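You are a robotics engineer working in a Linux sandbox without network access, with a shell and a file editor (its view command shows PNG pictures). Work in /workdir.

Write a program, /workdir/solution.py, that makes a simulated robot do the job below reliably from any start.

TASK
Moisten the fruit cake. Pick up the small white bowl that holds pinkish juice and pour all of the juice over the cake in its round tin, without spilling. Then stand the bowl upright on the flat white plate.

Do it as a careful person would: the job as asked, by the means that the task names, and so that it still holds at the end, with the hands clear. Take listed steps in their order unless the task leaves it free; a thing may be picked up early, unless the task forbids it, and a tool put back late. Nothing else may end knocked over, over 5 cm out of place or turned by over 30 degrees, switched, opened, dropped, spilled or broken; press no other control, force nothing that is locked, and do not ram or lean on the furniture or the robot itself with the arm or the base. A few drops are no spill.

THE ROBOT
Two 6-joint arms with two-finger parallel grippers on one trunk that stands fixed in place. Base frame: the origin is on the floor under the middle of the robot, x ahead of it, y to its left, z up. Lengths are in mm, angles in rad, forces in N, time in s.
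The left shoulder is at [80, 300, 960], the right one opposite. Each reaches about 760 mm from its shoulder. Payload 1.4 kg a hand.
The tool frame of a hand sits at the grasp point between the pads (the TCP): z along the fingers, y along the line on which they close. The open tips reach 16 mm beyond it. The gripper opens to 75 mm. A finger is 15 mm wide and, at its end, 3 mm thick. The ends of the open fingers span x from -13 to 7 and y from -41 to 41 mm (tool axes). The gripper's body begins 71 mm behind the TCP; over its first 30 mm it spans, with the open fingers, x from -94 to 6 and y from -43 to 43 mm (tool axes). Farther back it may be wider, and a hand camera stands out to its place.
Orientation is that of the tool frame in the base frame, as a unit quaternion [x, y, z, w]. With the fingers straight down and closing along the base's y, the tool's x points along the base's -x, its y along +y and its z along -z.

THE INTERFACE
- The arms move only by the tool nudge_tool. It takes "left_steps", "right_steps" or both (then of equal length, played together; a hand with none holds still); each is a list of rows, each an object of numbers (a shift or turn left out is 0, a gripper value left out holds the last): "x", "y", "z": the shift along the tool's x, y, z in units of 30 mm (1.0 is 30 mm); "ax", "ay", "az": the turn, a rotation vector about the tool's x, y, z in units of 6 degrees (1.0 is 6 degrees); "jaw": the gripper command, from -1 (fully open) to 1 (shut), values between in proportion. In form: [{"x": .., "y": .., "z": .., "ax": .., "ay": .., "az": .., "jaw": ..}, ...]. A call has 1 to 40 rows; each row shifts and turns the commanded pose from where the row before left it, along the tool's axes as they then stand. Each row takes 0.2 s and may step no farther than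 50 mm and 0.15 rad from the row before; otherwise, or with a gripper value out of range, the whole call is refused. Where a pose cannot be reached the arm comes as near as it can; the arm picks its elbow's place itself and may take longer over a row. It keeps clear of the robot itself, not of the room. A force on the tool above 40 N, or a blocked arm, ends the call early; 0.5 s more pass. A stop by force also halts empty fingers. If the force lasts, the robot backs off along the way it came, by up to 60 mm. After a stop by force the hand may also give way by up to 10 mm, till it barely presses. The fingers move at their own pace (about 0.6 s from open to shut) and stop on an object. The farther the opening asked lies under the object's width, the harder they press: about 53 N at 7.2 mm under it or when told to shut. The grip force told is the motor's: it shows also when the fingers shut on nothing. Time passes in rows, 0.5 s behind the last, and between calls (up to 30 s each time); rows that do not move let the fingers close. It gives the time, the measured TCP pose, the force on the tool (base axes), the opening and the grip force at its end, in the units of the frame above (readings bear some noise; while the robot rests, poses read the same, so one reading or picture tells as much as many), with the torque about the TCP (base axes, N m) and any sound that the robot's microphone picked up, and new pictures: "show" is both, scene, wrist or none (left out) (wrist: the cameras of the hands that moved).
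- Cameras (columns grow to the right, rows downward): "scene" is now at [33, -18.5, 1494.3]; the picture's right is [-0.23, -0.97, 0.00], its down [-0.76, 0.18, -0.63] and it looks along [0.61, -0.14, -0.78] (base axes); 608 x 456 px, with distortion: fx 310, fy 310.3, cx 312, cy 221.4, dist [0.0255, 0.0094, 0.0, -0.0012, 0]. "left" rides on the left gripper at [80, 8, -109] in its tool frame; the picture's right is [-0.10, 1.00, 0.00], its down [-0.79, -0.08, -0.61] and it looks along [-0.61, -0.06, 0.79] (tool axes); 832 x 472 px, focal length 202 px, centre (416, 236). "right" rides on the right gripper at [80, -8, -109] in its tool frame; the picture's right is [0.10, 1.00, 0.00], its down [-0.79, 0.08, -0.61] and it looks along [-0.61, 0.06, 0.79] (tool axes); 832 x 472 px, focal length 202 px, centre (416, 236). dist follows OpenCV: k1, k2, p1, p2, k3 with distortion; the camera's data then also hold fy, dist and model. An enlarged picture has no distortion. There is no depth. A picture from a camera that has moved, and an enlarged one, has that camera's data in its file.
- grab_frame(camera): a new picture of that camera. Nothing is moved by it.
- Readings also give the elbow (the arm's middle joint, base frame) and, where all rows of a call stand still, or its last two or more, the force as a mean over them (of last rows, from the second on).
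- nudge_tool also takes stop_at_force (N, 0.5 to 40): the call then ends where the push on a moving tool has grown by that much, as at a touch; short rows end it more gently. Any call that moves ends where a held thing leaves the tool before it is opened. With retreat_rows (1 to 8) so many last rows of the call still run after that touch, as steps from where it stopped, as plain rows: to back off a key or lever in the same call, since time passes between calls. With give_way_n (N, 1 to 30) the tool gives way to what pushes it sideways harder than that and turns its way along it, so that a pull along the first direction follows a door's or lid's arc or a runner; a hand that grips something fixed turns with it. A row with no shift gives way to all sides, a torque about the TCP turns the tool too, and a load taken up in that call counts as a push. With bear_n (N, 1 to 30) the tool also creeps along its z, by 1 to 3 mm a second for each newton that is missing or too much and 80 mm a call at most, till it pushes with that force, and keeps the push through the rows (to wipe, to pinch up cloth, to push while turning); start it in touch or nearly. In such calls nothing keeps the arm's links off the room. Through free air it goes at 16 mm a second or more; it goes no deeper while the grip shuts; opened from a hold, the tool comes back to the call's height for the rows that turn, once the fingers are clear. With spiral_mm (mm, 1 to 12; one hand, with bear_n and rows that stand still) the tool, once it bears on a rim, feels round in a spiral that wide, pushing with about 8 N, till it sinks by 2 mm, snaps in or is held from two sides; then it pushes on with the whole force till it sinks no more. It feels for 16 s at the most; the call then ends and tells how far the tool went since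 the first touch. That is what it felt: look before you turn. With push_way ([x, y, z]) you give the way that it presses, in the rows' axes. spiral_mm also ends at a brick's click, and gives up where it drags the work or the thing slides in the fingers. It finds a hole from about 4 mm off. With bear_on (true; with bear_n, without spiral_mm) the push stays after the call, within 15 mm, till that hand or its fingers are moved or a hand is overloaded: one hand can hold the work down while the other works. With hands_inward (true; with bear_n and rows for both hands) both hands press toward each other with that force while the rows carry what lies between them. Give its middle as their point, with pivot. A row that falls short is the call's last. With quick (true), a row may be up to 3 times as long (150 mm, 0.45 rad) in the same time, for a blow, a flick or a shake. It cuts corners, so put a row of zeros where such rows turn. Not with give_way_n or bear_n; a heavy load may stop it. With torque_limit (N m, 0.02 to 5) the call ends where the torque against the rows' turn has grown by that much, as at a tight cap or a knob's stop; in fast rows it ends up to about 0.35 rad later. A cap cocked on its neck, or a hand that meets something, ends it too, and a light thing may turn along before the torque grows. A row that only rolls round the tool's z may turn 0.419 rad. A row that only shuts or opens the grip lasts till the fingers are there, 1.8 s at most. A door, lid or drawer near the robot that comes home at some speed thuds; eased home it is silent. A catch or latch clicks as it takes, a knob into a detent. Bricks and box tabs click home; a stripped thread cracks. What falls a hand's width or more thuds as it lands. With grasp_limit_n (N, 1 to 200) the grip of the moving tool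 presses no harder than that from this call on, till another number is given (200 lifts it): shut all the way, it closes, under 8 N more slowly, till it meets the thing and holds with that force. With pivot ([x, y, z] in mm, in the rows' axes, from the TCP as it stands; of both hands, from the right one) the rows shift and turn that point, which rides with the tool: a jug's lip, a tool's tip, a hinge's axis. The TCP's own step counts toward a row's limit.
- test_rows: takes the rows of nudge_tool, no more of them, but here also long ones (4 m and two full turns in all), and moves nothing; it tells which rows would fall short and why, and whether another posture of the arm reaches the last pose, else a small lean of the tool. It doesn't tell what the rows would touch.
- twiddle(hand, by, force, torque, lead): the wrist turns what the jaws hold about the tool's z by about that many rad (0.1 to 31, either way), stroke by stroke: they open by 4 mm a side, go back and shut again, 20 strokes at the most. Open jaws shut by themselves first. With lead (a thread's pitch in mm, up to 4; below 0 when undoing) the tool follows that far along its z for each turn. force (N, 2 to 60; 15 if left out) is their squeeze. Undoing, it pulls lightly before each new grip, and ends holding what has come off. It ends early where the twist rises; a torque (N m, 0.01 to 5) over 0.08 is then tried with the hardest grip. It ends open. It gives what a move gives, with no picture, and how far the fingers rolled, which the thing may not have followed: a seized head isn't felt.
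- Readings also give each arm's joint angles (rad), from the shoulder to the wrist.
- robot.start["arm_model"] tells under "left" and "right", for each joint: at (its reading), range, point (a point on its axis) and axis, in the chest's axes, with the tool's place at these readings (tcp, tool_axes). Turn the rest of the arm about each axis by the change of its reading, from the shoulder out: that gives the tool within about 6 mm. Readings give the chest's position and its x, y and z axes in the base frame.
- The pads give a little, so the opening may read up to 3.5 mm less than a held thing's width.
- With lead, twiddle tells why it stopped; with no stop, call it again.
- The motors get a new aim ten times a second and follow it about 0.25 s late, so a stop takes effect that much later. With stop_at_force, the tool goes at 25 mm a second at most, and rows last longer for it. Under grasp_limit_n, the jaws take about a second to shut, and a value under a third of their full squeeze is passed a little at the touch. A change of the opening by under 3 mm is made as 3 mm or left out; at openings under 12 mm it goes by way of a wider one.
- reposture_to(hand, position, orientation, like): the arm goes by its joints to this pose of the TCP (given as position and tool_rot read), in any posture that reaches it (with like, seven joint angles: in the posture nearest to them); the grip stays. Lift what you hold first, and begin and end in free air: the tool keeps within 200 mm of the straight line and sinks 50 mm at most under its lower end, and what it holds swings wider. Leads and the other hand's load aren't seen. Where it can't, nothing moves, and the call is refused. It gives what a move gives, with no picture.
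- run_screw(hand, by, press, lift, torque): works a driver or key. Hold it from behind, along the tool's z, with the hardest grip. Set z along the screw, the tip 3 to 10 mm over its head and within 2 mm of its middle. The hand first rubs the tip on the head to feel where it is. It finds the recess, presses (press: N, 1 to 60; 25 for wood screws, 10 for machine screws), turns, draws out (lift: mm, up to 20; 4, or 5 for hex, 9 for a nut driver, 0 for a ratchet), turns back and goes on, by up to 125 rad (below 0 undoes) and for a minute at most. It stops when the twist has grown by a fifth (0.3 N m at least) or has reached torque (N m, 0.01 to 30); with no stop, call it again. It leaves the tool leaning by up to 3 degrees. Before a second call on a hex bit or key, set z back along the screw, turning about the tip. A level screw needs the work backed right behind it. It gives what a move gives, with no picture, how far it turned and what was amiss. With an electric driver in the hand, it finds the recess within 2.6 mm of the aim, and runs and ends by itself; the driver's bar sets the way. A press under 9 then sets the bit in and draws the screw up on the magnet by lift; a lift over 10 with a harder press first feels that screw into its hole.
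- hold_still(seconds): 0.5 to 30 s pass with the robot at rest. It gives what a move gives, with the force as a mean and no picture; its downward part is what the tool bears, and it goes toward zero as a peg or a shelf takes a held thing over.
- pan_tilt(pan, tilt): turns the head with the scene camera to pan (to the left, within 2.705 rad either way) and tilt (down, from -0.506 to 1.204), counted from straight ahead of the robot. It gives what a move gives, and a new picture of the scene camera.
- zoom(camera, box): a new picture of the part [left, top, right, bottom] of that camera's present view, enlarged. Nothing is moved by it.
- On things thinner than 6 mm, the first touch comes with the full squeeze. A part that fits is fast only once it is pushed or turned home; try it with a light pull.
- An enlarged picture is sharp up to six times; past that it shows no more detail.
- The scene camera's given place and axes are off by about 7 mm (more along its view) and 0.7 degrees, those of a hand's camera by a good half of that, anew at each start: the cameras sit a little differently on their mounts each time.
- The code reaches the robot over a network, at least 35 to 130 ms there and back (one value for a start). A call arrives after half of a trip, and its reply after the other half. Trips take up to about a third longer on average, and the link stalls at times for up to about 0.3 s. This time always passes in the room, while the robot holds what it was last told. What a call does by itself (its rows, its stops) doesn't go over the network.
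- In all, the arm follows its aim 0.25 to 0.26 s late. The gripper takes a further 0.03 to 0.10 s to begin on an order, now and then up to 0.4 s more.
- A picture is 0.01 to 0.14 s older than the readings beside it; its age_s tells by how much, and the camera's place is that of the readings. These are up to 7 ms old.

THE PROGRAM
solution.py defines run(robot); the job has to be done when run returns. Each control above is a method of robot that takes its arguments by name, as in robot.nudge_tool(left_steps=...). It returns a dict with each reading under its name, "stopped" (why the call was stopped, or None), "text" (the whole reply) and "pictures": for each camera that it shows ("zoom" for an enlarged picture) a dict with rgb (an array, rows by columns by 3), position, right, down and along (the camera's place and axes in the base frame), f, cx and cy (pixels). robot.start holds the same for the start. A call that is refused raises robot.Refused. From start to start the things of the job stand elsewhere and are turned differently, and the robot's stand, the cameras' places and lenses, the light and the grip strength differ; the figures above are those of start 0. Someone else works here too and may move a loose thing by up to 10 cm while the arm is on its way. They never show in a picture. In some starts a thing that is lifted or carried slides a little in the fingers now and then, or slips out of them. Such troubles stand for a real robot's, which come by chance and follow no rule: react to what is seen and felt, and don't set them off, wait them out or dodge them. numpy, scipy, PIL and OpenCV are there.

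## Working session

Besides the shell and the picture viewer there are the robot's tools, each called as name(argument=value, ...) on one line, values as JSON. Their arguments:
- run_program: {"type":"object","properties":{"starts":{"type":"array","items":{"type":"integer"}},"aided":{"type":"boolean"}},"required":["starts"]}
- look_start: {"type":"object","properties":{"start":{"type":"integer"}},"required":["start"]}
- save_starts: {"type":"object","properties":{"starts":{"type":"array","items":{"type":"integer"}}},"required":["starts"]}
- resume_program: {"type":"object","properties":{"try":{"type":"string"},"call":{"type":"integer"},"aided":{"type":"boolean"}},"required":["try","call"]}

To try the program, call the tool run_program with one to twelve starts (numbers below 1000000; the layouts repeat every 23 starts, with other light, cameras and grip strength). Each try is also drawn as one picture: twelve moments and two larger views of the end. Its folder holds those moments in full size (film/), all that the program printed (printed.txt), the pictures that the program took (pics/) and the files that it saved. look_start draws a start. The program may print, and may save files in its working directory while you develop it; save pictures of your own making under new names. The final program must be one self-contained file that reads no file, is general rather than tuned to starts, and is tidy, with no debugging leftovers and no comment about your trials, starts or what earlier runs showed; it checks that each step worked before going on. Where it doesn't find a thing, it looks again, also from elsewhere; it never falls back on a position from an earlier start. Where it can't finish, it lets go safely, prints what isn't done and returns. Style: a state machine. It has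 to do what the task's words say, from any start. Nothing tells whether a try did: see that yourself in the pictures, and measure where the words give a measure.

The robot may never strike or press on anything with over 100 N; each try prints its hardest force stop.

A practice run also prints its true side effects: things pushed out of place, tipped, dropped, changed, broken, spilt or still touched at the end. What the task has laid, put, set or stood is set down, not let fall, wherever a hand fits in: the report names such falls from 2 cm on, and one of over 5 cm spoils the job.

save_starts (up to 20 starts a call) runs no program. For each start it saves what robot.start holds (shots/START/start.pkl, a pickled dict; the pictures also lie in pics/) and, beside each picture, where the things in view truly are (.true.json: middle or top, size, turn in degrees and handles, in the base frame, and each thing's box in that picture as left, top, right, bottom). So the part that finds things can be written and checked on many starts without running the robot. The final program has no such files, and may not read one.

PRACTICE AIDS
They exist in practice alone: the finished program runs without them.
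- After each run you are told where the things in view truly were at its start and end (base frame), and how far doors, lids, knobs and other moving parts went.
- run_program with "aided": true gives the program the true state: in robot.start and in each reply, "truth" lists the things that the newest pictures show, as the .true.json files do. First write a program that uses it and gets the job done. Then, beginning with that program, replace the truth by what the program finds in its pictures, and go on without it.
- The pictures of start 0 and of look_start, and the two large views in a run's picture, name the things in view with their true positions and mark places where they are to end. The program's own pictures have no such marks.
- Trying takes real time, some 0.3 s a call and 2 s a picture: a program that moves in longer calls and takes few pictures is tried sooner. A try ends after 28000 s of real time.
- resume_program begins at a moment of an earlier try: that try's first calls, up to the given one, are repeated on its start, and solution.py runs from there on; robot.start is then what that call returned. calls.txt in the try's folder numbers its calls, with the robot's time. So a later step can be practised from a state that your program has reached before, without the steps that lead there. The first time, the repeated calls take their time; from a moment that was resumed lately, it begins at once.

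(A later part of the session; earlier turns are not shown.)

View /workdir/tmp/sheet0.png

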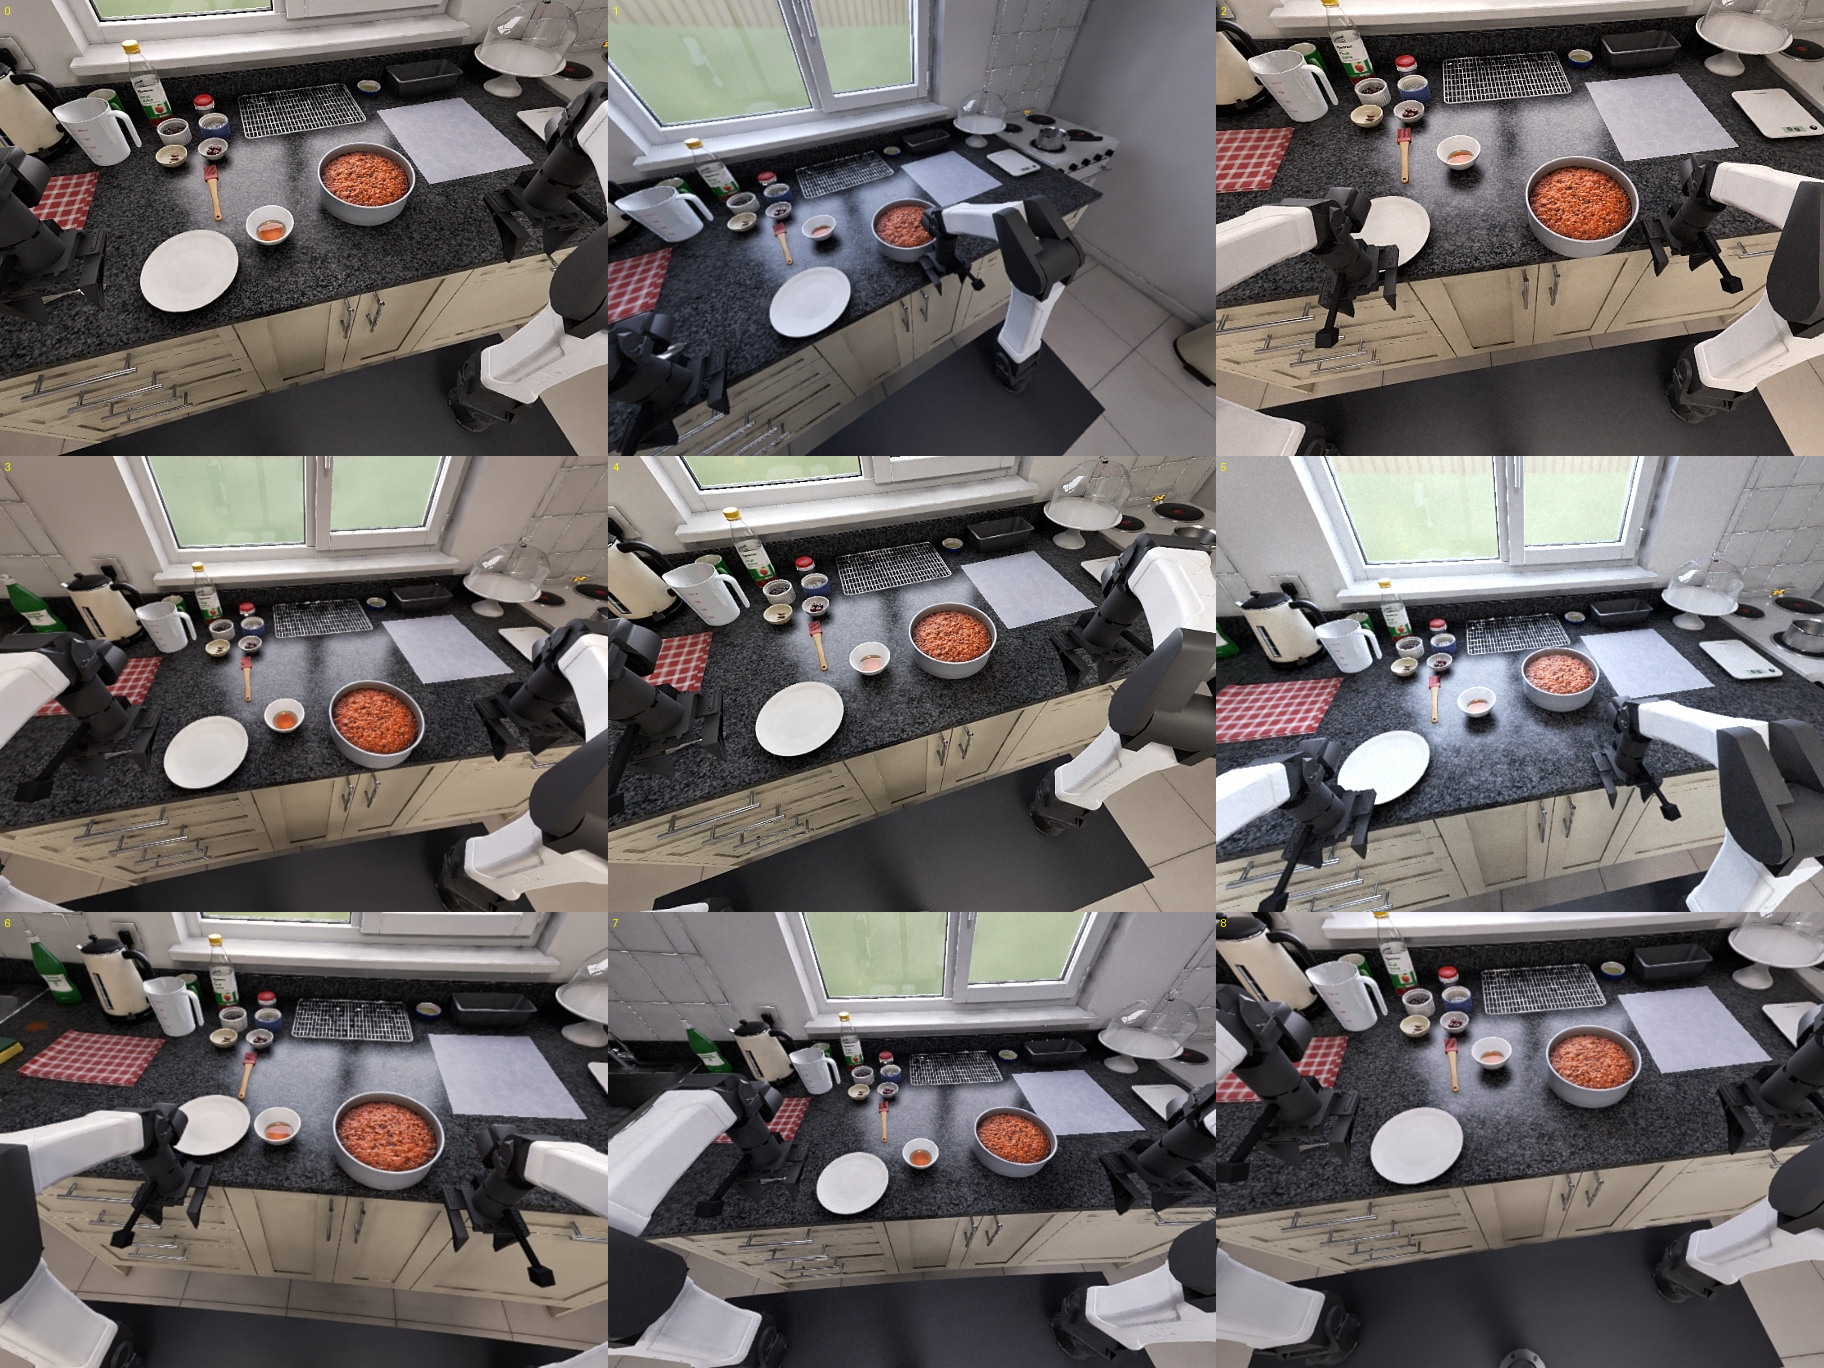

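View /workdir/tmp/sheet9.png

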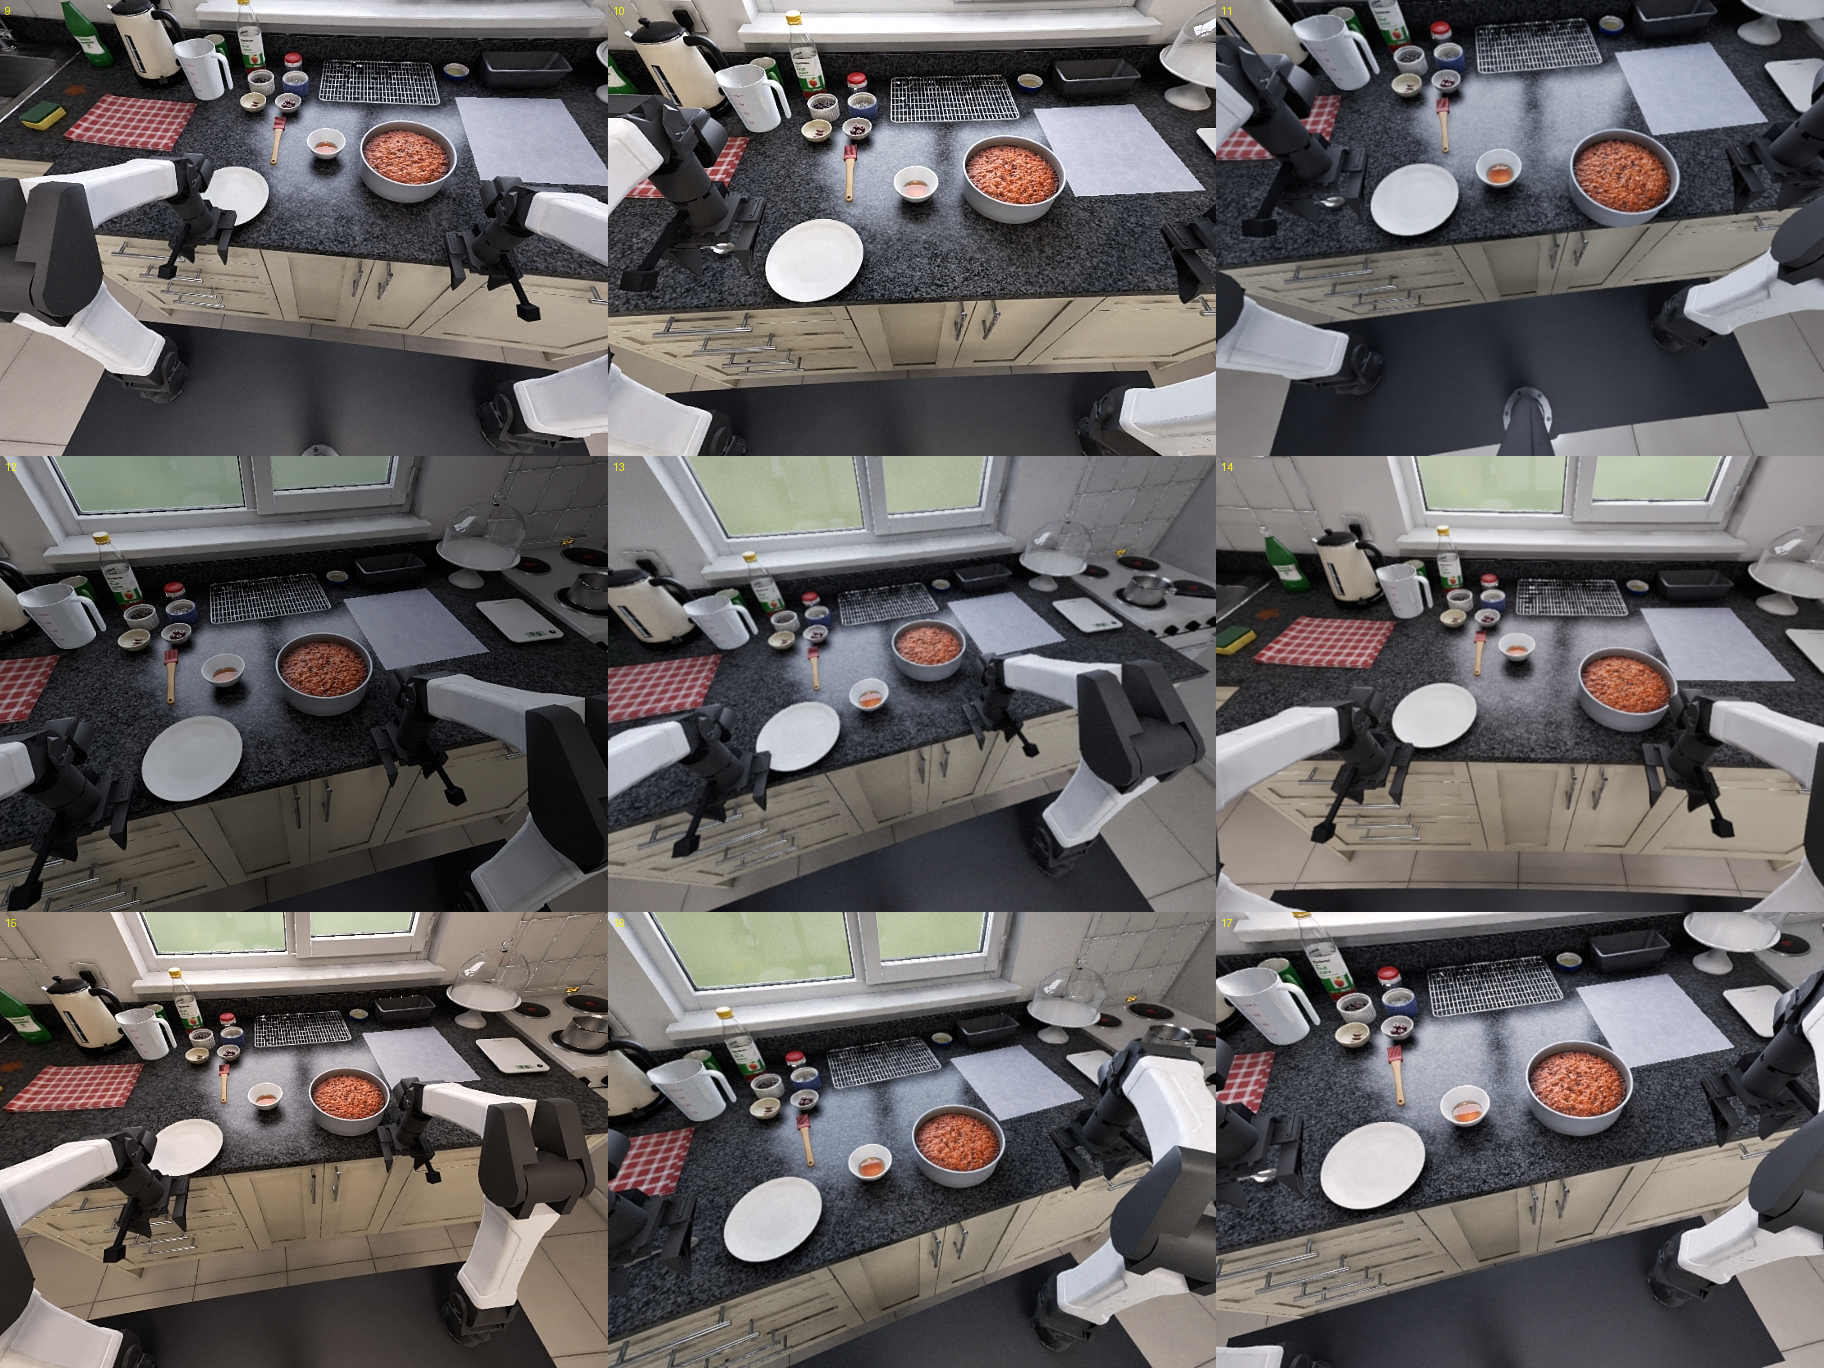

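```bash
cd /workdir; cat > tmp/kin0.py <<'E'
import pickle, numpy as np
from scipy.spatial.transform import Rotation as Ro
np.set_printoptions(precision=3,suppress=True,linewidth=160)
for i in (0,1,2):
  s=pickle.load(open(f'shots/{i}/start.pkl','rb'))
  for h in ('left','right'):
    m=s['arm_model'][h]
    q=np.array([0,0,0,np.pi/2,0,np.pi/2,0])
    R=np.eye(3);t=np.zeros(3)
    print(i,h)
    for j in range(7):
        p=np.array(m['point'][j]);a=np.array(m['axis'][j])
        if np.linalg.norm(a)<.5: continue
        print('  ',j,R@p+t,R@a)
        Rj=Ro.from_rotvec(a/np.linalg.norm(a)*(q[j]-m['at'][j])).as_matrix()
        t=R@(p-Rj@p)+t;R=R@Rj
    print('  tcp',R@np.array(m['tcp'])+t, (R@np.array(m['tool_axes']).T).T.tolist())
E
python3 tmp/kin0.py
cat > solution.py <<'E'
import numpy as np
from scipy.spatial.transform import Rotation as Ro
from PIL import Image
def run(robot):
    s=robot.start
    T={t['name']:t for t in s['truth']} if isinstance(s['truth'],list) else s['truth']
    print(s['truth'])
    b=T['small bowl']['box']
    r=robot.zoom(camera='scene',box=[b[0]-25,b[1]-20,b[2]+25,b[3]+20])
    print(r['text']); print({k:v for k,v in r['pictures']['zoom'].items() if k!='rgb'}, r['pictures']['zoom']['rgb'].shape)
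    r=robot.zoom(camera='left',box=[160,250,280,335])
    r=robot.zoom(camera='right',box=[590,280,700,360])
    r=robot.zoom(camera='left',box=[250,150,590,400])
    r=robot.nudge_tool(right_steps=[{'z':-0.5}]*4)
    print(r['text'])
    r=robot.nudge_tool(right_steps=[{'z':0.5}]*4)
    print(r['text'])
    r=robot.nudge_tool(right_steps=[{}]*2)
    print(r['text'])
    r=robot.nudge_tool(right_steps=[{}]*2)
    print(r['text'])
    r=robot.test_rows(right_steps=[{'x':-5},{'x':-10}])
    print(r)
    r=robot.nudge_tool(right_steps=[{'jaw':1}],show='wrist')
    print(r['text'])
    r=robot.pan_tilt(pan=0,tilt=0.9)
    print(r['text'], {k:v for k,v in r['pictures']['scene'].items() if k!='rgb'})
E
```

```text
0 left
   0 [ 60.  300.  -40.9] [ 0.  0. -1.]
   1 [ 80.   299.93   0.  ] [-0.  1.  0.]
   3 [ 80.041 299.957 264.021] [-0.  1. -0.]
   4 [325.035 299.996 323.986] [-0.  1.  0.]
   5 [399.04  299.949 363.488] [0. 0. 1.]
   6 [434.308 300.02  323.962] [-1. -0.  0.]
  tcp [565.278 299.981 280.009] [[-2.8237099865383362e-05, 0.00010764303420623272, -0.9999784835763433], [-7.285472599829484e-05, 1.0000014393684644, 7.715690649108416e-05], [0.9999777690135232, 2.7495141083516313e-05, -2.688409091582836e-05]]
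0 right
   0 [  60.  -300.   -40.9] [0. 0. 1.]
   1 [  80.042 -299.958   -0.   ] [0. 1. 0.]
   3 [  80.008 -300.029  263.968] [ 0.  1. -0.]
   4 [ 325.037 -299.961  323.97 ] [ 0.  1. -0.]
   5 [ 398.965 -299.996  363.467] [ 0.  0. -1.]
   6 [ 434.34  -300.017  323.996] [ 1. -0.  0.]
  tcp [ 565.287 -299.96   280.019] [[9.934483442138773e-05, -0.0001039401151853392, -1.0000095546178827], [1.556191230107547e-05, 0.9999708499771405, -9.462463523060004e-05], [0.9999619182913522, -1.8987964148123294e-05, 0.00014699162036272705]]
1 left
   0 [ 60.  300.  -40.9] [ 0.  0. -1.]
   1 [ 80.    299.987   0.   ] [0. 1. 0.]
   3 [ 79.954 299.95  263.98 ] [0. 1. 0.]
   4 [324.981 299.965 324.045] [0. 1. 0.]
   5 [399.035 299.935 363.488] [ 0. -0.  1.]
   6 [434.285 299.957 323.973] [-1.  0.  0.]
  tcp [565.299 299.993 280.006] [[-0.00012878658748920394, -0.00010954093221258691, -0.9999801155097031], [0.00012523110096191527, 0.9999585595164681, -5.972370844502969e-05], [0.9999555307179159, -0.0001442660486792284, -7.598656835883695e-05]]
1 right
   0 [  60.  -300.   -40.9] [0. 0. 1.]
   1 [  80.    -300.013    0.   ] [0. 1. 0.]
   3 [  79.967 -299.953  264.007] [0. 1. 0.]
   4 [ 325.012 -299.937  324.022] [0. 1. 0.]
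   5 [ 398.962 -299.964  363.558] [ 0. -0. -1.]
   6 [ 434.316 -300.061  324.037] [ 1. -0.  0.]
  tcp [ 565.247 -300.028  280.018] [[0.0001527532136782223, 4.025504212584599e-05, -1.0000204723134358], [5.709715743297615e-05, 1.0000312078300018, -1.0294769069613537e-05], [0.9999516754781087, -5.852100104425161e-05, 0.00015259035230941184]]
2 left
   0 [ 60.  300.  -40.9] [ 0.  0. -1.]
   1 [ 79.965 299.982  -0.   ] [0. 1. 0.]
   3 [ 80.024 299.96  263.963] [0. 1. 0.]
   4 [324.949 299.963 323.997] [0. 1. 0.]
   5 [398.987 300.026 363.514] [ 0. -0.  1.]
   6 [434.249 299.943 324.032] [-1.  0. -0.]
  tcp [565.274 299.982 280.   ] [[4.583612978974802e-06, -4.22619408878294e-05, -1.0000019290945983], [7.013781170150298e-05, 1.00001748137224, -4.506227127058424e-05], [1.000015802365796, -6.918702441645677e-05, 1.5226580015387518e-05]]
2 right
   0 [  60.  -300.   -40.9] [0. 0. 1.]
   1 [  80.014 -299.974   -0.   ] [0. 1. 0.]
   3 [  79.96  -300.018  264.004] [0. 1. 0.]
   4 [ 325.011 -300.011  323.989] [0. 1. 0.]
   5 [ 399.009 -300.017  363.448] [-0.  0. -1.]
   6 [ 434.317 -299.959  324.017] [ 1.  0. -0.]
  tcp [ 565.305 -299.96   279.951] [[-8.401764774066322e-05, -7.334258581664711e-05, -0.9999878437070622], [-4.523816970662974e-05, 0.9999756530011301, -3.685744739020388e-05], [0.999964637578118, 3.236322957890166e-05, -0.00011200841188312795]]
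```

run_program(starts=[0], aided=true)

```text
start 0: the program crashed; ended at 0 s after 0 calls; force stops 0; side effects: none; picture: runs/003_start0/film.png
truly, at the start (base frame, mm): small bowl middle [483.0, -22.0, 925.0], turned -94.0 degrees; cake tin middle [567.0, -279.0, 937.0], turned -58.0 degrees; plate top [427.0, 159.0, 906.0], turned 174.0 degrees; teaspoon middle [430.0, 399.0, 906.0], turned -90.0 degrees; side plate middle [427.0, 159.0, 910.0], turned 174.0 degrees; top drawer middle [532.0, 400.0, 779.0], slid to 0.0 (shut 0.0, open 475.0); fruit cake middle [568.0, -278.0, 930.0]; pastry brush middle [662.0, 105.0, 906.0], turned 4.0 degrees
truly, at the end (base frame, mm): small bowl middle [483.0, -22.0, 925.0], turned -94.0 degrees; cake tin middle [567.0, -279.0, 937.0], turned -58.0 degrees; plate top [427.0, 159.0, 906.0], turned 174.0 degrees; teaspoon middle [430.0, 399.0, 906.0], turned -90.0 degrees; side plate middle [427.0, 159.0, 910.0], turned 174.0 degrees; top drawer middle [532.0, 400.0, 779.0], slid to 0.0 (shut 0.0, open 475.0); fruit cake middle [568.0, -278.0, 930.0]; pastry brush middle [662.0, 105.0, 906.0], turned 4.0 degrees
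truly, parts that move: top drawer slides from 0 (shut) to 475 (open) mm: 0 at the start, 0 to 0 on the way, 0 at the end
[{'name': 'small bowl', 'centre': [483.0, -22.0, 925.0], 'size': [108.0, 106.0, 49.0], 'yaw': -94.0, 'tilt': 0, 'foot_top_z': [900.0, 949.0]}, {'name': 'cake tin', 'centre': [567.0, -279.0, 937.0], 'size': [242.0, 242.0, 75.0], 'yaw': -58.0, 'tilt': 0, 'foot_top_z': [900.0, 975.0]}, {'name': 'plate', 'top': [427.0, 159.0, 906.0], 'size': [117.0, 117.0], 'yaw': 174.0}, {'name': 'teaspoon', 'centre': [430.0, 399.0, 906.0], 'size': [138.0, 28.0, 13.0], 'yaw': -90.0, 'tilt': 1, 'foot_top_z': [898.0, 914.0], 'handles': [[430.0, 425.0, 906.0]]}, {'name': 'side plate', 'centre': [427.0, 159.0, 910.0], 'size': [200.0, 197.0, 20.0], 'yaw': 174.0, 'tilt': 0, 'foot_top_z': [900.0, 920.0]}, {'name': 'top drawer', 'centre': [532.0, 400.0, 779.0], 'handles': [[287.0, 400.0, 797.0]], 'moves': 'slides', 'axis': [-1.0, 0.0, 0.0], 'now': 0.0, 'shut_open': [0.0, 475.0]}, {'name': 'fruit cake', 'centre': [568.0, -278.0, 930.0], 'corners': [[678.0, -266.0, 943.0], [555.0, -168.0, 943.0], [456.0, -292.0, 943.0], [580.0, -390.0, 943.0]], 'top_z': 965.0}, {'name': 'pastry brush', 'centre': [662.0, 105.0, 906.0], 'size': [206.0, 36.0, 11.0], 'yaw': 4.0, 'tilt': 0, 'foot_top_z': [900.0, 911.0], 'handles': [[623.0, 102.0, 905.0]]}]
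Traceback (most recent call last):
  File "solution.py", line 8, in run
    b=T['small bowl']['box']
      ~~~~~~~~~~~~~~~^^^^^^^
KeyError: 'box'
```

```bash
cd /workdir; sed -i "s/b=T\['small bowl'\]\['box'\]/b=[246,205,294,245]/; /print(s\['truth'\])/d" solution.py
```

```text
(no output)
```

run_program(starts=[0], aided=true)

```text
start 0: the program ran to its end; ended at 7 s after 11 calls; force stops 0; side effects: none; picture: runs/004_start0/film.png
truly, at the start (base frame, mm): small bowl middle [483.0, -22.0, 925.0], turned -94.0 degrees; cake tin middle [567.0, -279.0, 937.0], turned -58.0 degrees; plate top [427.0, 159.0, 906.0], turned 174.0 degrees; teaspoon middle [430.0, 399.0, 906.0], turned -90.0 degrees; side plate middle [427.0, 159.0, 910.0], turned 174.0 degrees; top drawer middle [532.0, 400.0, 779.0], slid to 0.0 (shut 0.0, open 475.0); fruit cake middle [568.0, -278.0, 930.0]; pastry brush middle [662.0, 105.0, 906.0], turned 4.0 degrees
truly, at the end (base frame, mm): small bowl middle [483.0, -22.0, 925.0], turned -94.0 degrees; cake tin middle [567.0, -279.0, 937.0], turned -58.0 degrees; plate top [427.0, 159.0, 906.0], turned 174.0 degrees; teaspoon middle [430.0, 399.0, 906.0], turned -90.0 degrees; side plate middle [427.0, 159.0, 910.0], turned 174.0 degrees; top drawer middle [532.0, 400.0, 779.0], slid to 0.0 (shut 0.0, open 475.0); fruit cake middle [568.0, -278.0, 930.0]; pastry brush middle [662.0, 105.0, 906.0], turned 4.0 degrees
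truly, parts that move: top drawer slides from 0 (shut) to 475 (open) mm: 0 at the start, 0 to 0 on the way, 0 at the end
ndles': [[287.0, 400.0, 797.0]], 'moves': 'slides', 'axis': [-1.0, 0.0, 0.0], 'now': 0.0, 'shut_open': [0.0, 475.0]}, {'name': 'fruit cake', 'centre': [568.0, -278.0, 930.0], 'corners': [[678.0, -266.0, 943.0], [555.0, -168.0, 943.0], [456.0, -292.0, 943.0], [580.0, -390.0, 943.0]], 'top_z': 965.0}, {'name': 'pastry brush', 'centre': [662.0, 105.0, 906.0], 'size': [206.0, 36.0, 11.0], 'yaw': 4.0, 'tilt': 0, 'foot_top_z': [900.0, 911.0], 'handles': [[623.0, 102.0, 905.0]]}], 'pictures': {}}
time: 5.6
left_position: [312.4, 301.1, 1034.0]
left_tool_rot: [0.001, 1.0, 0.0, 0.018]
left_ft_force: [-0.2, -0.6, 0.9]
left_mean force: [-0.01, 0.05, 0.25]
left_wrist_torque: [-0.02, 0.03, -0.01]
left_gripper_width: 75.1
left_gripper_force: 0.0
left_joint angles: [-0.003, 0.079, 0.0, 1.522, 1.503, 1.569, -0.005]
left_elbow: [101.1, 300.0, 1222.9]
right_position: [237.0, -464.3, 975.0]
right_tool_rot: [0.003, 1.0, -0.004, -0.002]
right_ft_force: [0.2, 0.1, 0.2]
right_mean force: [1.07, -0.32, 0.34]
right_wrist_torque: [0.0, 0.0, -0.04]
right_gripper_width: 0.0
right_gripper_force: 40.9
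right_joint angles: [-0.635, 0.01, 0.0, 1.836, 1.293, 1.58, -0.628]
right_elbow: [79.0, -314.1, 1224.0]
right joints allow a turn about the tool's z of: [2.967, -1.396]
chest position: [0.1, 0.0, 960.0]
chest axes: [[1.0, 0.0, 0.0], [0.0, 1.0, 0.0], [0.0, 0.0, 1.0]]
head pan, tilt: [-0.229, 0.89]
time: 6.8
left_position: [312.4, 301.1, 1034.0]
left_tool_rot: [0.001, 1.0, 0.0, 0.018]
left_ft_force: [0.8, 0.3, -0.6]
left_wrist_torque: [0.01, -0.01, -0.01]
left_gripper_width: 75.1
left_gripper_force: 0.1
left_joint angles: [-0.003, 0.079, 0.0, 1.522, 1.503, 1.569, -0.005]
left_elbow: [101.1, 300.0, 1222.9]
right_position: [237.0, -464.3, 975.0]
right_tool_rot: [0.003, 1.0, -0.004, -0.002]
right_ft_force: [0.0, -1.0, -0.2]
right_wrist_torque: [0.02, 0.0, -0.02]
right_gripper_width: 0.0
right_gripper_force: 40.8
right_joint angles: [-0.635, 0.01, 0.0, 1.836, 1.293, 1.58, -0.628]
right_elbow: [77.9, -313.9, 1223.9]
chest position: [0.1, 0.0, 960.0]
chest axes: [[1.0, 0.0, 0.0], [0.0, 1.0, 0.0], [0.0, 0.0, 1.0]]
head pan, tilt: [0.0, 0.901] {'position': array([ 3.4500e+01, -1.0000e-01,  1.4935e+03]), 'right': array([-4.e-04, -1.e+00,  0.e+00]), 'down': array([-7.841e-01,  3.000e-04, -6.206e-01]), 'along': array([ 6.206e-01, -2.000e-04, -7.841e-01]), 'f': 310.0, 'cx': 312.0, 'cy': 221.4, 'fy': 310.3, 'dist': array([ 0.0255,  0.0094,  0.    , -0.0012,  0.    ]), 'model': 'radial', 'age_s': 0.089}
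```

```bash
cd /workdir/runs/004_start0; ls -R . | head -50; cat calls.txt; grep -v '^left_\|^chest\|^head' printed.txt | cut -c1-600 | head -80
```

```text
.:
calls.txt
film
film.png
pics
printed.txt
solution.py

./film:
00_0s.png
01_0s.png
02_6s.png
03_6s.png
04_6s.png
05_6s.png
06_7s.png
07_7s.png
08_7s.png
09_7s.png
10_7s.png
11_7s.png

./pics:
000_left.json
000_left.png
000_right.json
000_right.png
000_scene.json
000_scene.png
001_zoom.json
001_zoom.png
002_zoom.json
002_zoom.png
003_zoom.json
003_zoom.png
004_zoom.json
004_zoom.png
010_right.json
010_right.png
012_scene.json
012_scene.png
1 0.1 s zoom
2 0.1 s zoom
3 0.2 s zoom
4 0.2 s zoom
5 1.0 s nudge_tool
6 2.3 s nudge_tool
7 3.3 s nudge_tool
8 4.2 s nudge_tool
9 4.3 s test_rows
10 5.6 s nudge_tool
11 6.8 s pan_tilt
5.68 times; it has an f, cx and cy of its own
{'position': array([  33. ,  -18.5, 1494.3]), 'right': array([-0.2269, -0.9739,  0.    ]), 'down': array([-0.7574,  0.1765, -0.6287]), 'along': array([ 0.6123, -0.1427, -0.7776]), 'f': 1762.3, 'cx': 541.8, 'cy': 206.6, 'age_s': 0.102} (454, 608, 3)
time: 1.0
right_position: [236.2, -463.0, 1035.1]
right_tool_rot: [0.002, 1.0, -0.005, -0.001]
right_ft_force: [-1.5, 1.1, -0.7]
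right_wrist_torque: [-0.02, -0.01, 0.0]
right_gripper_width: 75.1
right_gripper_force: 0.0
right_joint angles: [-0.632, 0.023, 0.0, 1.583, 1.531, 1.581, -0.627]
right_elbow: [80.9, -315.0, 1223.9]
right hand out of reach, approached as far as the arm can: row 1 (row 1: joint 4 at its end (1 is at the shoulder); short by 14.0 mm and 0.0 rad)
right joints allow a turn about the tool's z of: [2.618, -1.047]
time: 2.3
right_position: [237.8, -465.4, 976.2]
right_tool_rot: [0.003, 1.0, -0.005, -0.001]
right_ft_force: [4.3, -1.4, 2.6]
right_wrist_torque: [0.04, 0.05, -0.1]
right_gripper_width: 75.1
right_gripper_force: 0.0
right_joint angles: [-0.635, 0.014, 0.0, 1.827, 1.295, 1.581, -0.628]
right_elbow: [79.0, -314.1, 1224.0]
right joints allow a turn about the tool's z of: [2.967, -1.396]
time: 3.3
right_position: [237.6, -465.2, 975.9]
right_tool_rot: [0.003, 1.0, -0.005, -0.001]
right_ft_force: [3.2, -0.9, 0.2]
right_mean force: [2.72, -1.29, 1.79]
right_wrist_torque: [0.05, 0.06, -0.05]
right_gripper_width: 75.1
right_gripper_force: 0.0
right_joint angles: [-0.635, 0.014, 0.0, 1.829, 1.295, 1.581, -0.628]
right_elbow: [79.0, -314.1, 1224.0]
right joints allow a turn about the tool's z of: [2.967, -1.396]
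time: 4.2
right_position: [237.6, -465.2, 975.9]
right_tool_rot: [0.002, 1.0, -0.005, -0.002]
right_ft_force: [2.0, -1.2, 1.1]
right_mean force: [2.26, -0.98, 1.44]
right_wrist_torque: [0.06, 0.02, -0.03]
right_gripper_width: 75.1
right_gripper_force: 0.0
right_joint angles: [-0.635, 0.014, 0.0, 1.829, 1.295, 1.581, -0.628]
right_elbow: [79.0, -314.1, 1224.0]
right joints allow a turn about the tool's z of: [2.967, -1.396]
{'stopped': None, 'text': 'right hand would fall short: row 2 (row 2: joint 4 at its end (1 is at the shoulder); short by 261.0 mm and 0.0 rad; no clear posture reaches the last pose from here)', 'right hand would fall short': 'row 2 (row 2: joint 4 at its end (1 is at the shoulder); short by 261.0 mm and 0.0 rad; no clear posture reaches the last pose from here)', 'truth': [{'name': 'small bowl', 'centre': [483.0, -22.0, 925.0], 'size': [108.0, 106.0, 49.0], 'yaw': -94.0, 'tilt': 0, 'foot_top_z': [900.0, 949.0]}, {'name': 'cake tin', 'centre': [567.0, -279.0, 937.0], 'size': [242.0, 242.0, 75
time: 5.6
right_position: [237.0, -464.3, 975.0]
right_tool_rot: [0.003, 1.0, -0.004, -0.002]
right_ft_force: [0.2, 0.1, 0.2]
right_mean force: [1.07, -0.32, 0.34]
right_wrist_torque: [0.0, 0.0, -0.04]
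right_gripper_width: 0.0
right_gripper_force: 40.9
right_joint angles: [-0.635, 0.01, 0.0, 1.836, 1.293, 1.58, -0.628]
right_elbow: [79.0, -314.1, 1224.0]
right joints allow a turn about the tool's z of: [2.967, -1.396]
time: 6.8
right_position: [237.0, -464.3, 975.0]
right_tool_rot: [0.003, 1.0, -0.004, -0.002]
right_ft_force: [0.0, -1.0, -0.2]
right_wrist_torque: [0.02, 0.0, -0.02]
right_gripper_width: 0.0
right_gripper_force: 40.8
right_joint angles: [-0.635, 0.01, 0.0, 1.836, 1.293, 1.58, -0.628]
right_elbow: [77.9, -313.9, 1223.9]
```

View /workdir/runs/004_start0/pics/001_zoom.png

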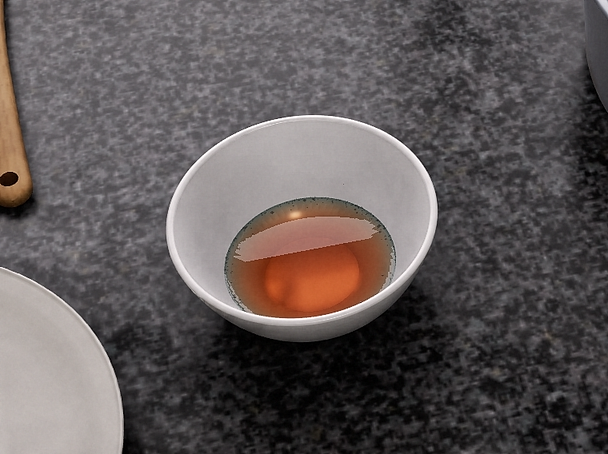

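View /workdir/runs/004_start0/pics/002_zoom.png

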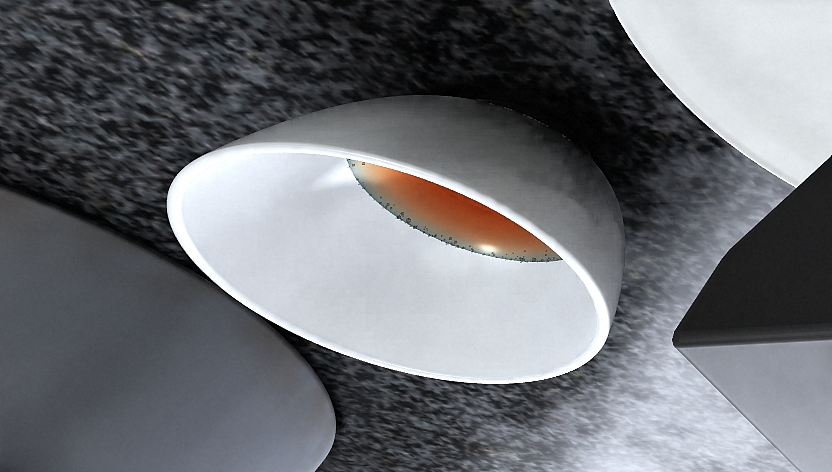

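View /workdir/runs/004_start0/pics/010_right.png

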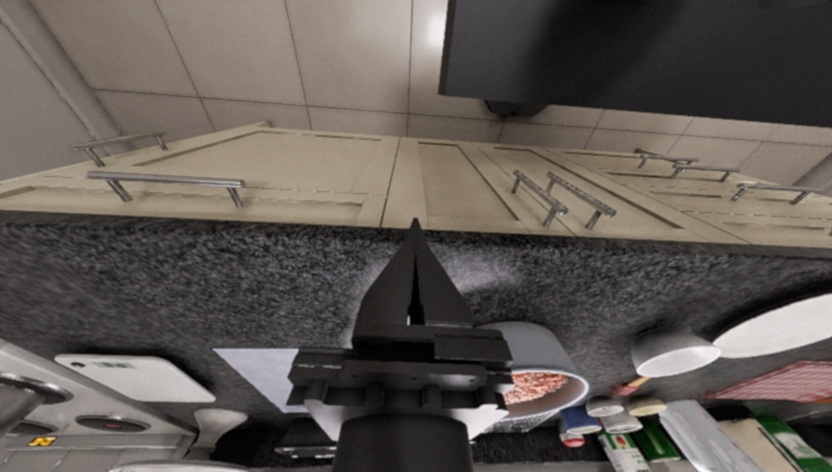

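View /workdir/runs/004_start0/film.png

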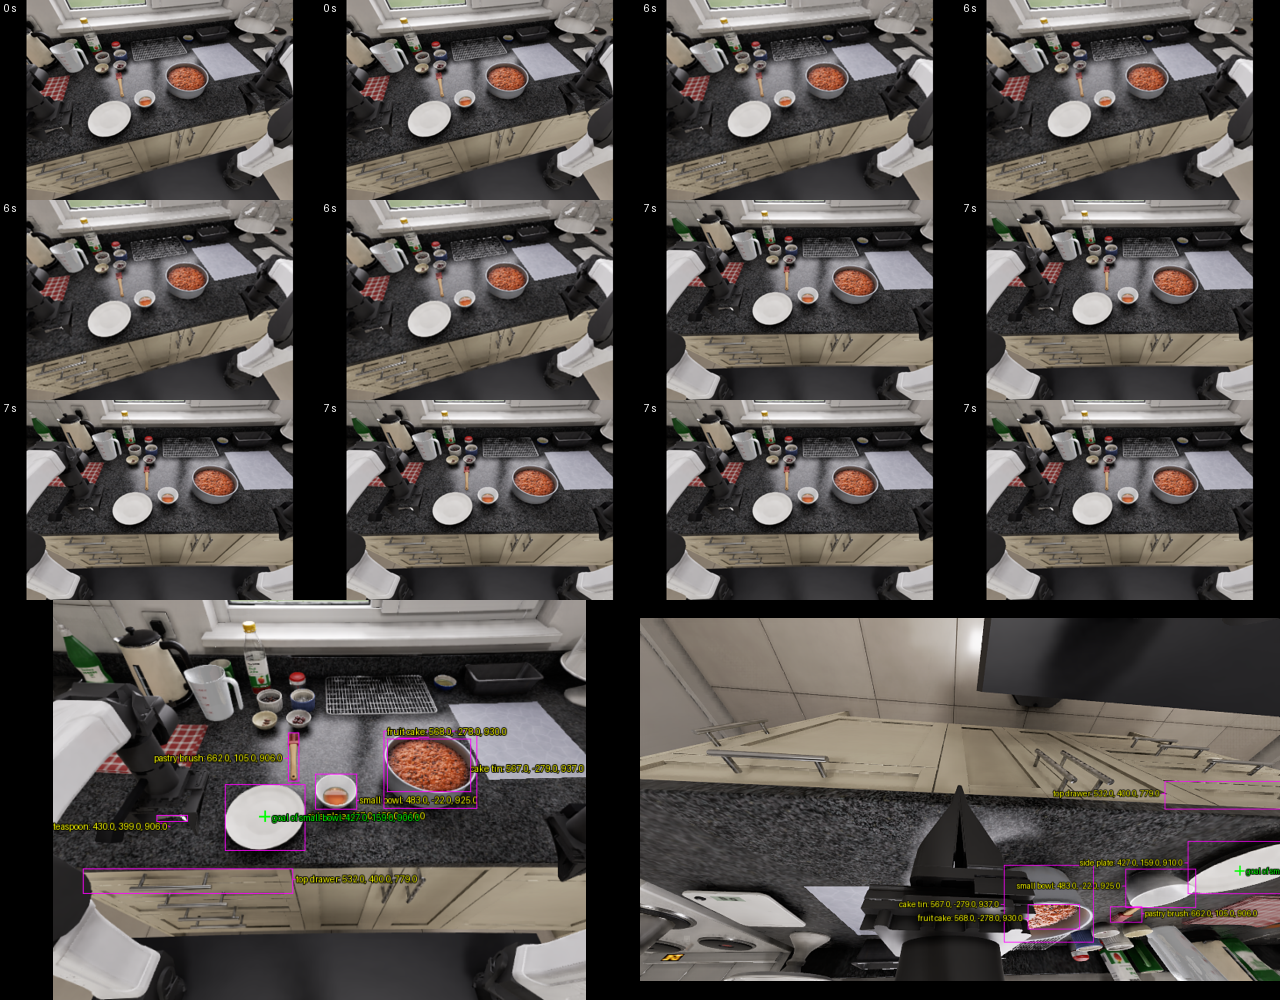

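```bash
cd /workdir; cat > tmp/prof.py <<'E'
import json, numpy as np, cv2
from scipy.optimize import least_squares
from scipy.spatial.transform import Rotation as Ro
c=json.load(open('runs/004_start0/pics/002_zoom.json')); im=cv2.imread('runs/004_start0/pics/002_zoom.png')
print(c)
Rc=np.array([c['right'],c['down'],c['along']]); P=np.array(c['position'])
def rays(uv): 
    uv=np.array(uv,float); d=np.c_[(uv[:,0]-c['cx'])/c['f'],(uv[:,1]-c['cy'])/c['f'],np.ones(len(uv))]; return d@Rc
g=cv2.GaussianBlur(im,(0,0),1).min(2)
m=(g>205).astype(np.uint8); m[:,630:]=0; m[:135]=0; m[386:]=0; m[330:,600:]=0
m=cv2.morphologyEx(m,cv2.MORPH_CLOSE,np.ones((5,5)))
n,l,st,_=cv2.connectedComponentsWithStats(m); k=1+np.argmax(st[1:,4])
h=cv2.convexHull(np.argwhere(l==k)[:,::-1].astype(np.int32))[:,0]
D=rays(h)
def res(p):
    nrm=np.array([p[3],p[4],1]);nrm/=np.linalg.norm(nrm)
    t=((p[:3]-P)@nrm)/(D@nrm); X=P+D*t[:,None]
    return np.linalg.norm(X-p[:3],axis=1)-53.8
r=least_squares(res,[483,-22,948,0,0],loss='soft_l1',f_scale=.5); print(r.x,np.abs(r.fun).mean())
p=r.x; nrm=np.array([p[3],p[4],1]);nrm/=np.linalg.norm(nrm)
sil=[(220,144),(260,127),(300,113),(340,103),(380,97),(420,95),(460,97),(500,104),(540,117),(575,139),(600,165),(618,200),(625,240),(621,280),(613,315)]
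D2=rays(sil)
zs=np.arange(0,50,3.)
for z in zs:
    cc=p[:3]-nrm*z
    t=((cc-P)@nrm)/(D2@nrm); X=P+D2*t[:,None]
    print(z, np.linalg.norm(X-cc,axis=1).min().round(1))
for u in h: cv2.circle(im,tuple(int(v) for v in u),2,(0,0,255),-1)
for u in sil: cv2.circle(im,u,2,(0,255,0),-1)
cv2.imwrite('tmp/o.png',cv2.convertScaleAbs(np.power(im/255.,.6)*255))
E
python3 tmp/prof.py
```

```text
{'position': [228.0, 308.6, 1140.6], 'right': [0.0983, 0.9951, 0.0034], 'down': [0.7632, -0.0775, 0.6415], 'along': [0.6387, -0.0604, -0.7671], 'f': 1124.6, 'cx': 1504.4, 'cy': -77.7, 'age_s': 0.093}
[ 506.96348143  -73.58175991  919.61270255 -487.29088448  703.90935211] 9.75855222713352
0.0 47.9
3.0 49.4
6.0 50.8
9.0 52.2
12.0 53.7
15.0 55.0
18.0 56.3
21.0 57.6
24.0 58.7
27.0 59.8
30.0 60.8
33.0 61.7
36.0 62.6
39.0 63.4
42.0 64.3
45.0 65.2
48.0 65.9
```

View /workdir/tmp/o.png

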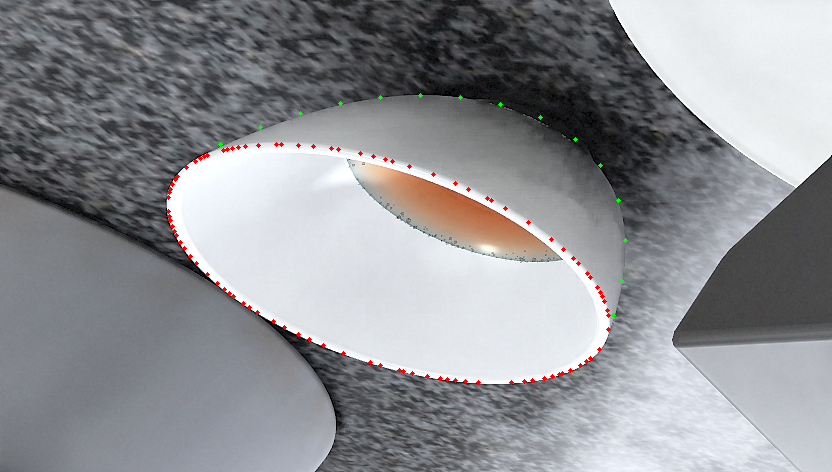

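View /workdir/runs/004_start0/pics/003_zoom.png

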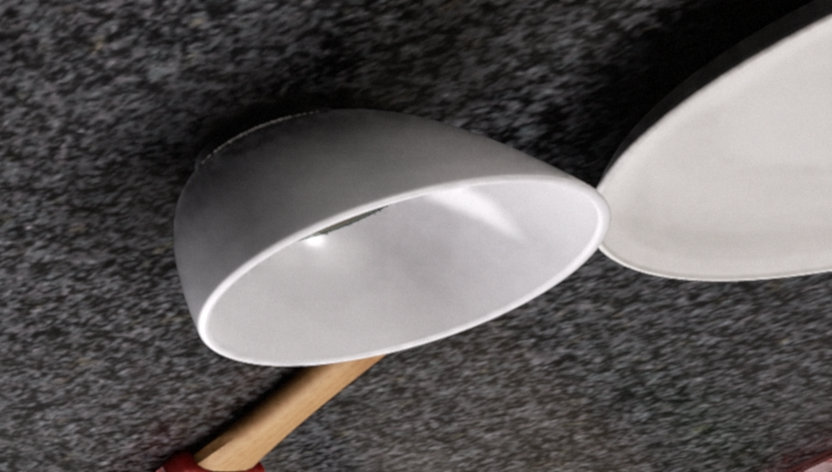

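```bash
cd /workdir; cat > tmp/circ.py <<'E'
import numpy as np
def circle_poses(D,radius):
    """D: rays (n,3). Returns two (centre, normal) relative to the camera."""
    D=D/np.linalg.norm(D,axis=1,keepdims=True)
    w=D.mean(0);w/=np.linalg.norm(w);u=np.cross(w,[0.3,0.5,0.81]);u/=np.linalg.norm(u);B=np.array([u,np.cross(w,u),w])
    E=D@B.T; x=E[:,0]/E[:,2];y=E[:,1]/E[:,2]; s=np.sqrt((x*x+y*y).mean()); x=x/s;y=y/s
    a=np.linalg.svd(np.c_[x*x,x*y,y*y,x,y,np.ones_like(x)])[2][-1]
    Q=np.array([[a[0],a[1]/2,a[3]/2],[a[1]/2,a[2],a[4]/2],[a[3]/2,a[4]/2,a[5]]])
    S=np.diag([1/s,1/s,1]);Q=B.T@S@Q@S@B
    if np.linalg.det(Q)>0:Q=-Q
    l,V=np.linalg.eigh(Q); l3,l2,l1=l; e3,e1=V[:,0],V[:,2]
    if e3@w<0:e3=-e3
    g=np.sqrt((l1-l2)/(l1-l3));h=np.sqrt((l2-l3)/(l1-l3))
    out=[]
    for sg in(1,-1):
        n=sg*g*e1-h*e3
        c=radius/np.sqrt(-l1*l3)*(sg*l3*g*(-1)*e1+l1*h*e3)
        out.append((c,n))
    return out
E
cat > tmp/prof2.py <<'E'
exec(open('tmp/prof.py').read().split('def res')[0])
import sys; sys.path.insert(0,'tmp')
from circ import circle_poses
def go(D,D2):
  for cc,n in circle_poses(D,53.5):
    t=(cc@n)/(D@n); print(cc+P,n,np.abs(np.linalg.norm(D*t[:,None]-cc,axis=1)-53.5).mean())
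    if n[2]>.9:
      o=[]
      for z in np.arange(0,50,3.):
        c2=cc-n*z
        t=(c2@n)/(D2@n); o.append((z,np.linalg.norm(D2*t[:,None]-c2,axis=1).min().round(1)))
      print([(float(a),float(b)) for a,b in o])
sil=[(220,144),(260,127),(300,113),(340,103),(380,97),(420,95),(460,97),(500,104),(540,117),(575,139),(600,165),(618,200),(625,240),(621,280),(613,315)]
from scipy.interpolate import splprep,splev
def dens(s):
    tck,u=splprep(np.array(s,float).T,s=len(s)*.5); return np.array(splev(np.linspace(0,1,200),tck)).T
go(D,rays(dens(sil)))
c=json.load(open('runs/004_start0/pics/003_zoom.json'));Rc=np.array([c['right'],c['down'],c['along']]); P=np.array(c['position'])
rim=[(198,326),(207,347),(240,361),(300,366),(380,356),(460,332),(540,296),(590,258),(609,217),(596,191),(550,175),(500,174),(420,187),(340,213),(270,247),(220,286)]
sil=[(195,322),(182,290),(175,255),(174,225),(182,195),(196,171),(230,147),(280,122),(330,109),(380,110),(430,120),(480,139),(530,160),(570,177)]
go(rays(rim),rays(dens(sil)))
E
python3 tmp/prof2.py
```

```text
{'position': [228.0, 308.6, 1140.6], 'right': [0.0983, 0.9951, 0.0034], 'down': [0.7632, -0.0775, 0.6415], 'along': [0.6387, -0.0604, -0.7671], 'f': 1124.6, 'cx': 1504.4, 'cy': -77.7, 'age_s': 0.093}
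[476.63461083 -29.7389585  959.50148726] [-0.06763911  0.00712738  0.99768439] 0.09487480095007178
[(0.0, 54.9), (3.0, 53.0), (6.0, 51.7), (9.0, 50.9), (12.0, 50.0), (15.0, 49.0), (18.0, 47.7), (21.0, 46.2), (24.0, 44.6), (27.0, 42.7), (30.0, 40.6), (33.0, 38.2), (36.0, 35.5), (39.0, 32.1), (42.0, 28.2), (45.0, 23.8), (48.0, 19.2)]
[475.68121491 -27.97290076 954.96112984] [-0.41218256  0.64535501 -0.64313486] 0.10018216691519026
[472.60860051 -29.5912011  950.0772481 ] [-0.03790386  0.02035827  0.99907399] 0.3422427874640994
[(0.0, 54.2), (3.0, 52.3), (6.0, 50.8), (9.0, 49.4), (12.0, 48.2), (15.0, 47.0), (18.0, 45.8), (21.0, 44.5), (24.0, 43.2), (27.0, 41.7), (30.0, 39.9), (33.0, 37.6), (36.0, 34.5), (39.0, 29.8), (42.0, 23.6), (45.0, 17.3), (48.0, 10.9)]
[472.08603798 -30.56829084 947.04585374] [-0.34176315 -0.54779917 -0.76361903] 0.33592679907948453
```

```bash
cd /workdir; cat > solution.py <<'E'
import numpy as np
from scipy.spatial.transform import Rotation as Ro
def run(robot):
    def go(p,R):
        r=robot.reposture_to(hand='right',position=list(map(float,p)),orientation=Ro.from_matrix(R).as_quat().tolist())
        print(r['text'])
        return r
    r=robot.pan_tilt(pan=-0.3,tilt=0.9)
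    c=r['pictures']['scene']
    # tool y along the view
    p=np.array([420,-60,1150.])
    mid=np.array([360,-130,1150.])
    v=mid-c['position'];v/=np.linalg.norm(v)
    z=np.cross(v,[0,0,1.]);z/=-np.linalg.norm(z)
    for y in (v,-v):
        try:
            R=np.c_[np.cross(y,z),y,z]
            go(mid+z*60,R)
            robot.zoom(camera='scene',box=[160,100,480,340])
            robot.nudge_tool(right_steps=[{'jaw':0.3}])
            robot.zoom(camera='scene',box=[220,160,380,280])
        except robot.Refused as e: print(e)
    for x in (v,-v):
        try:
            R=np.c_[x,np.cross(z,x),z]
            go(mid+z*60,R)
            robot.nudge_tool(right_steps=[{'jaw':-1}])
            robot.zoom(camera='scene',box=[160,100,480,340])
            robot.nudge_tool(right_steps=[{'jaw':0.3}])
            robot.zoom(camera='scene',box=[220,160,380,280])
        except robot.Refused as e: print(e)
E
```

```text
(no output)
```

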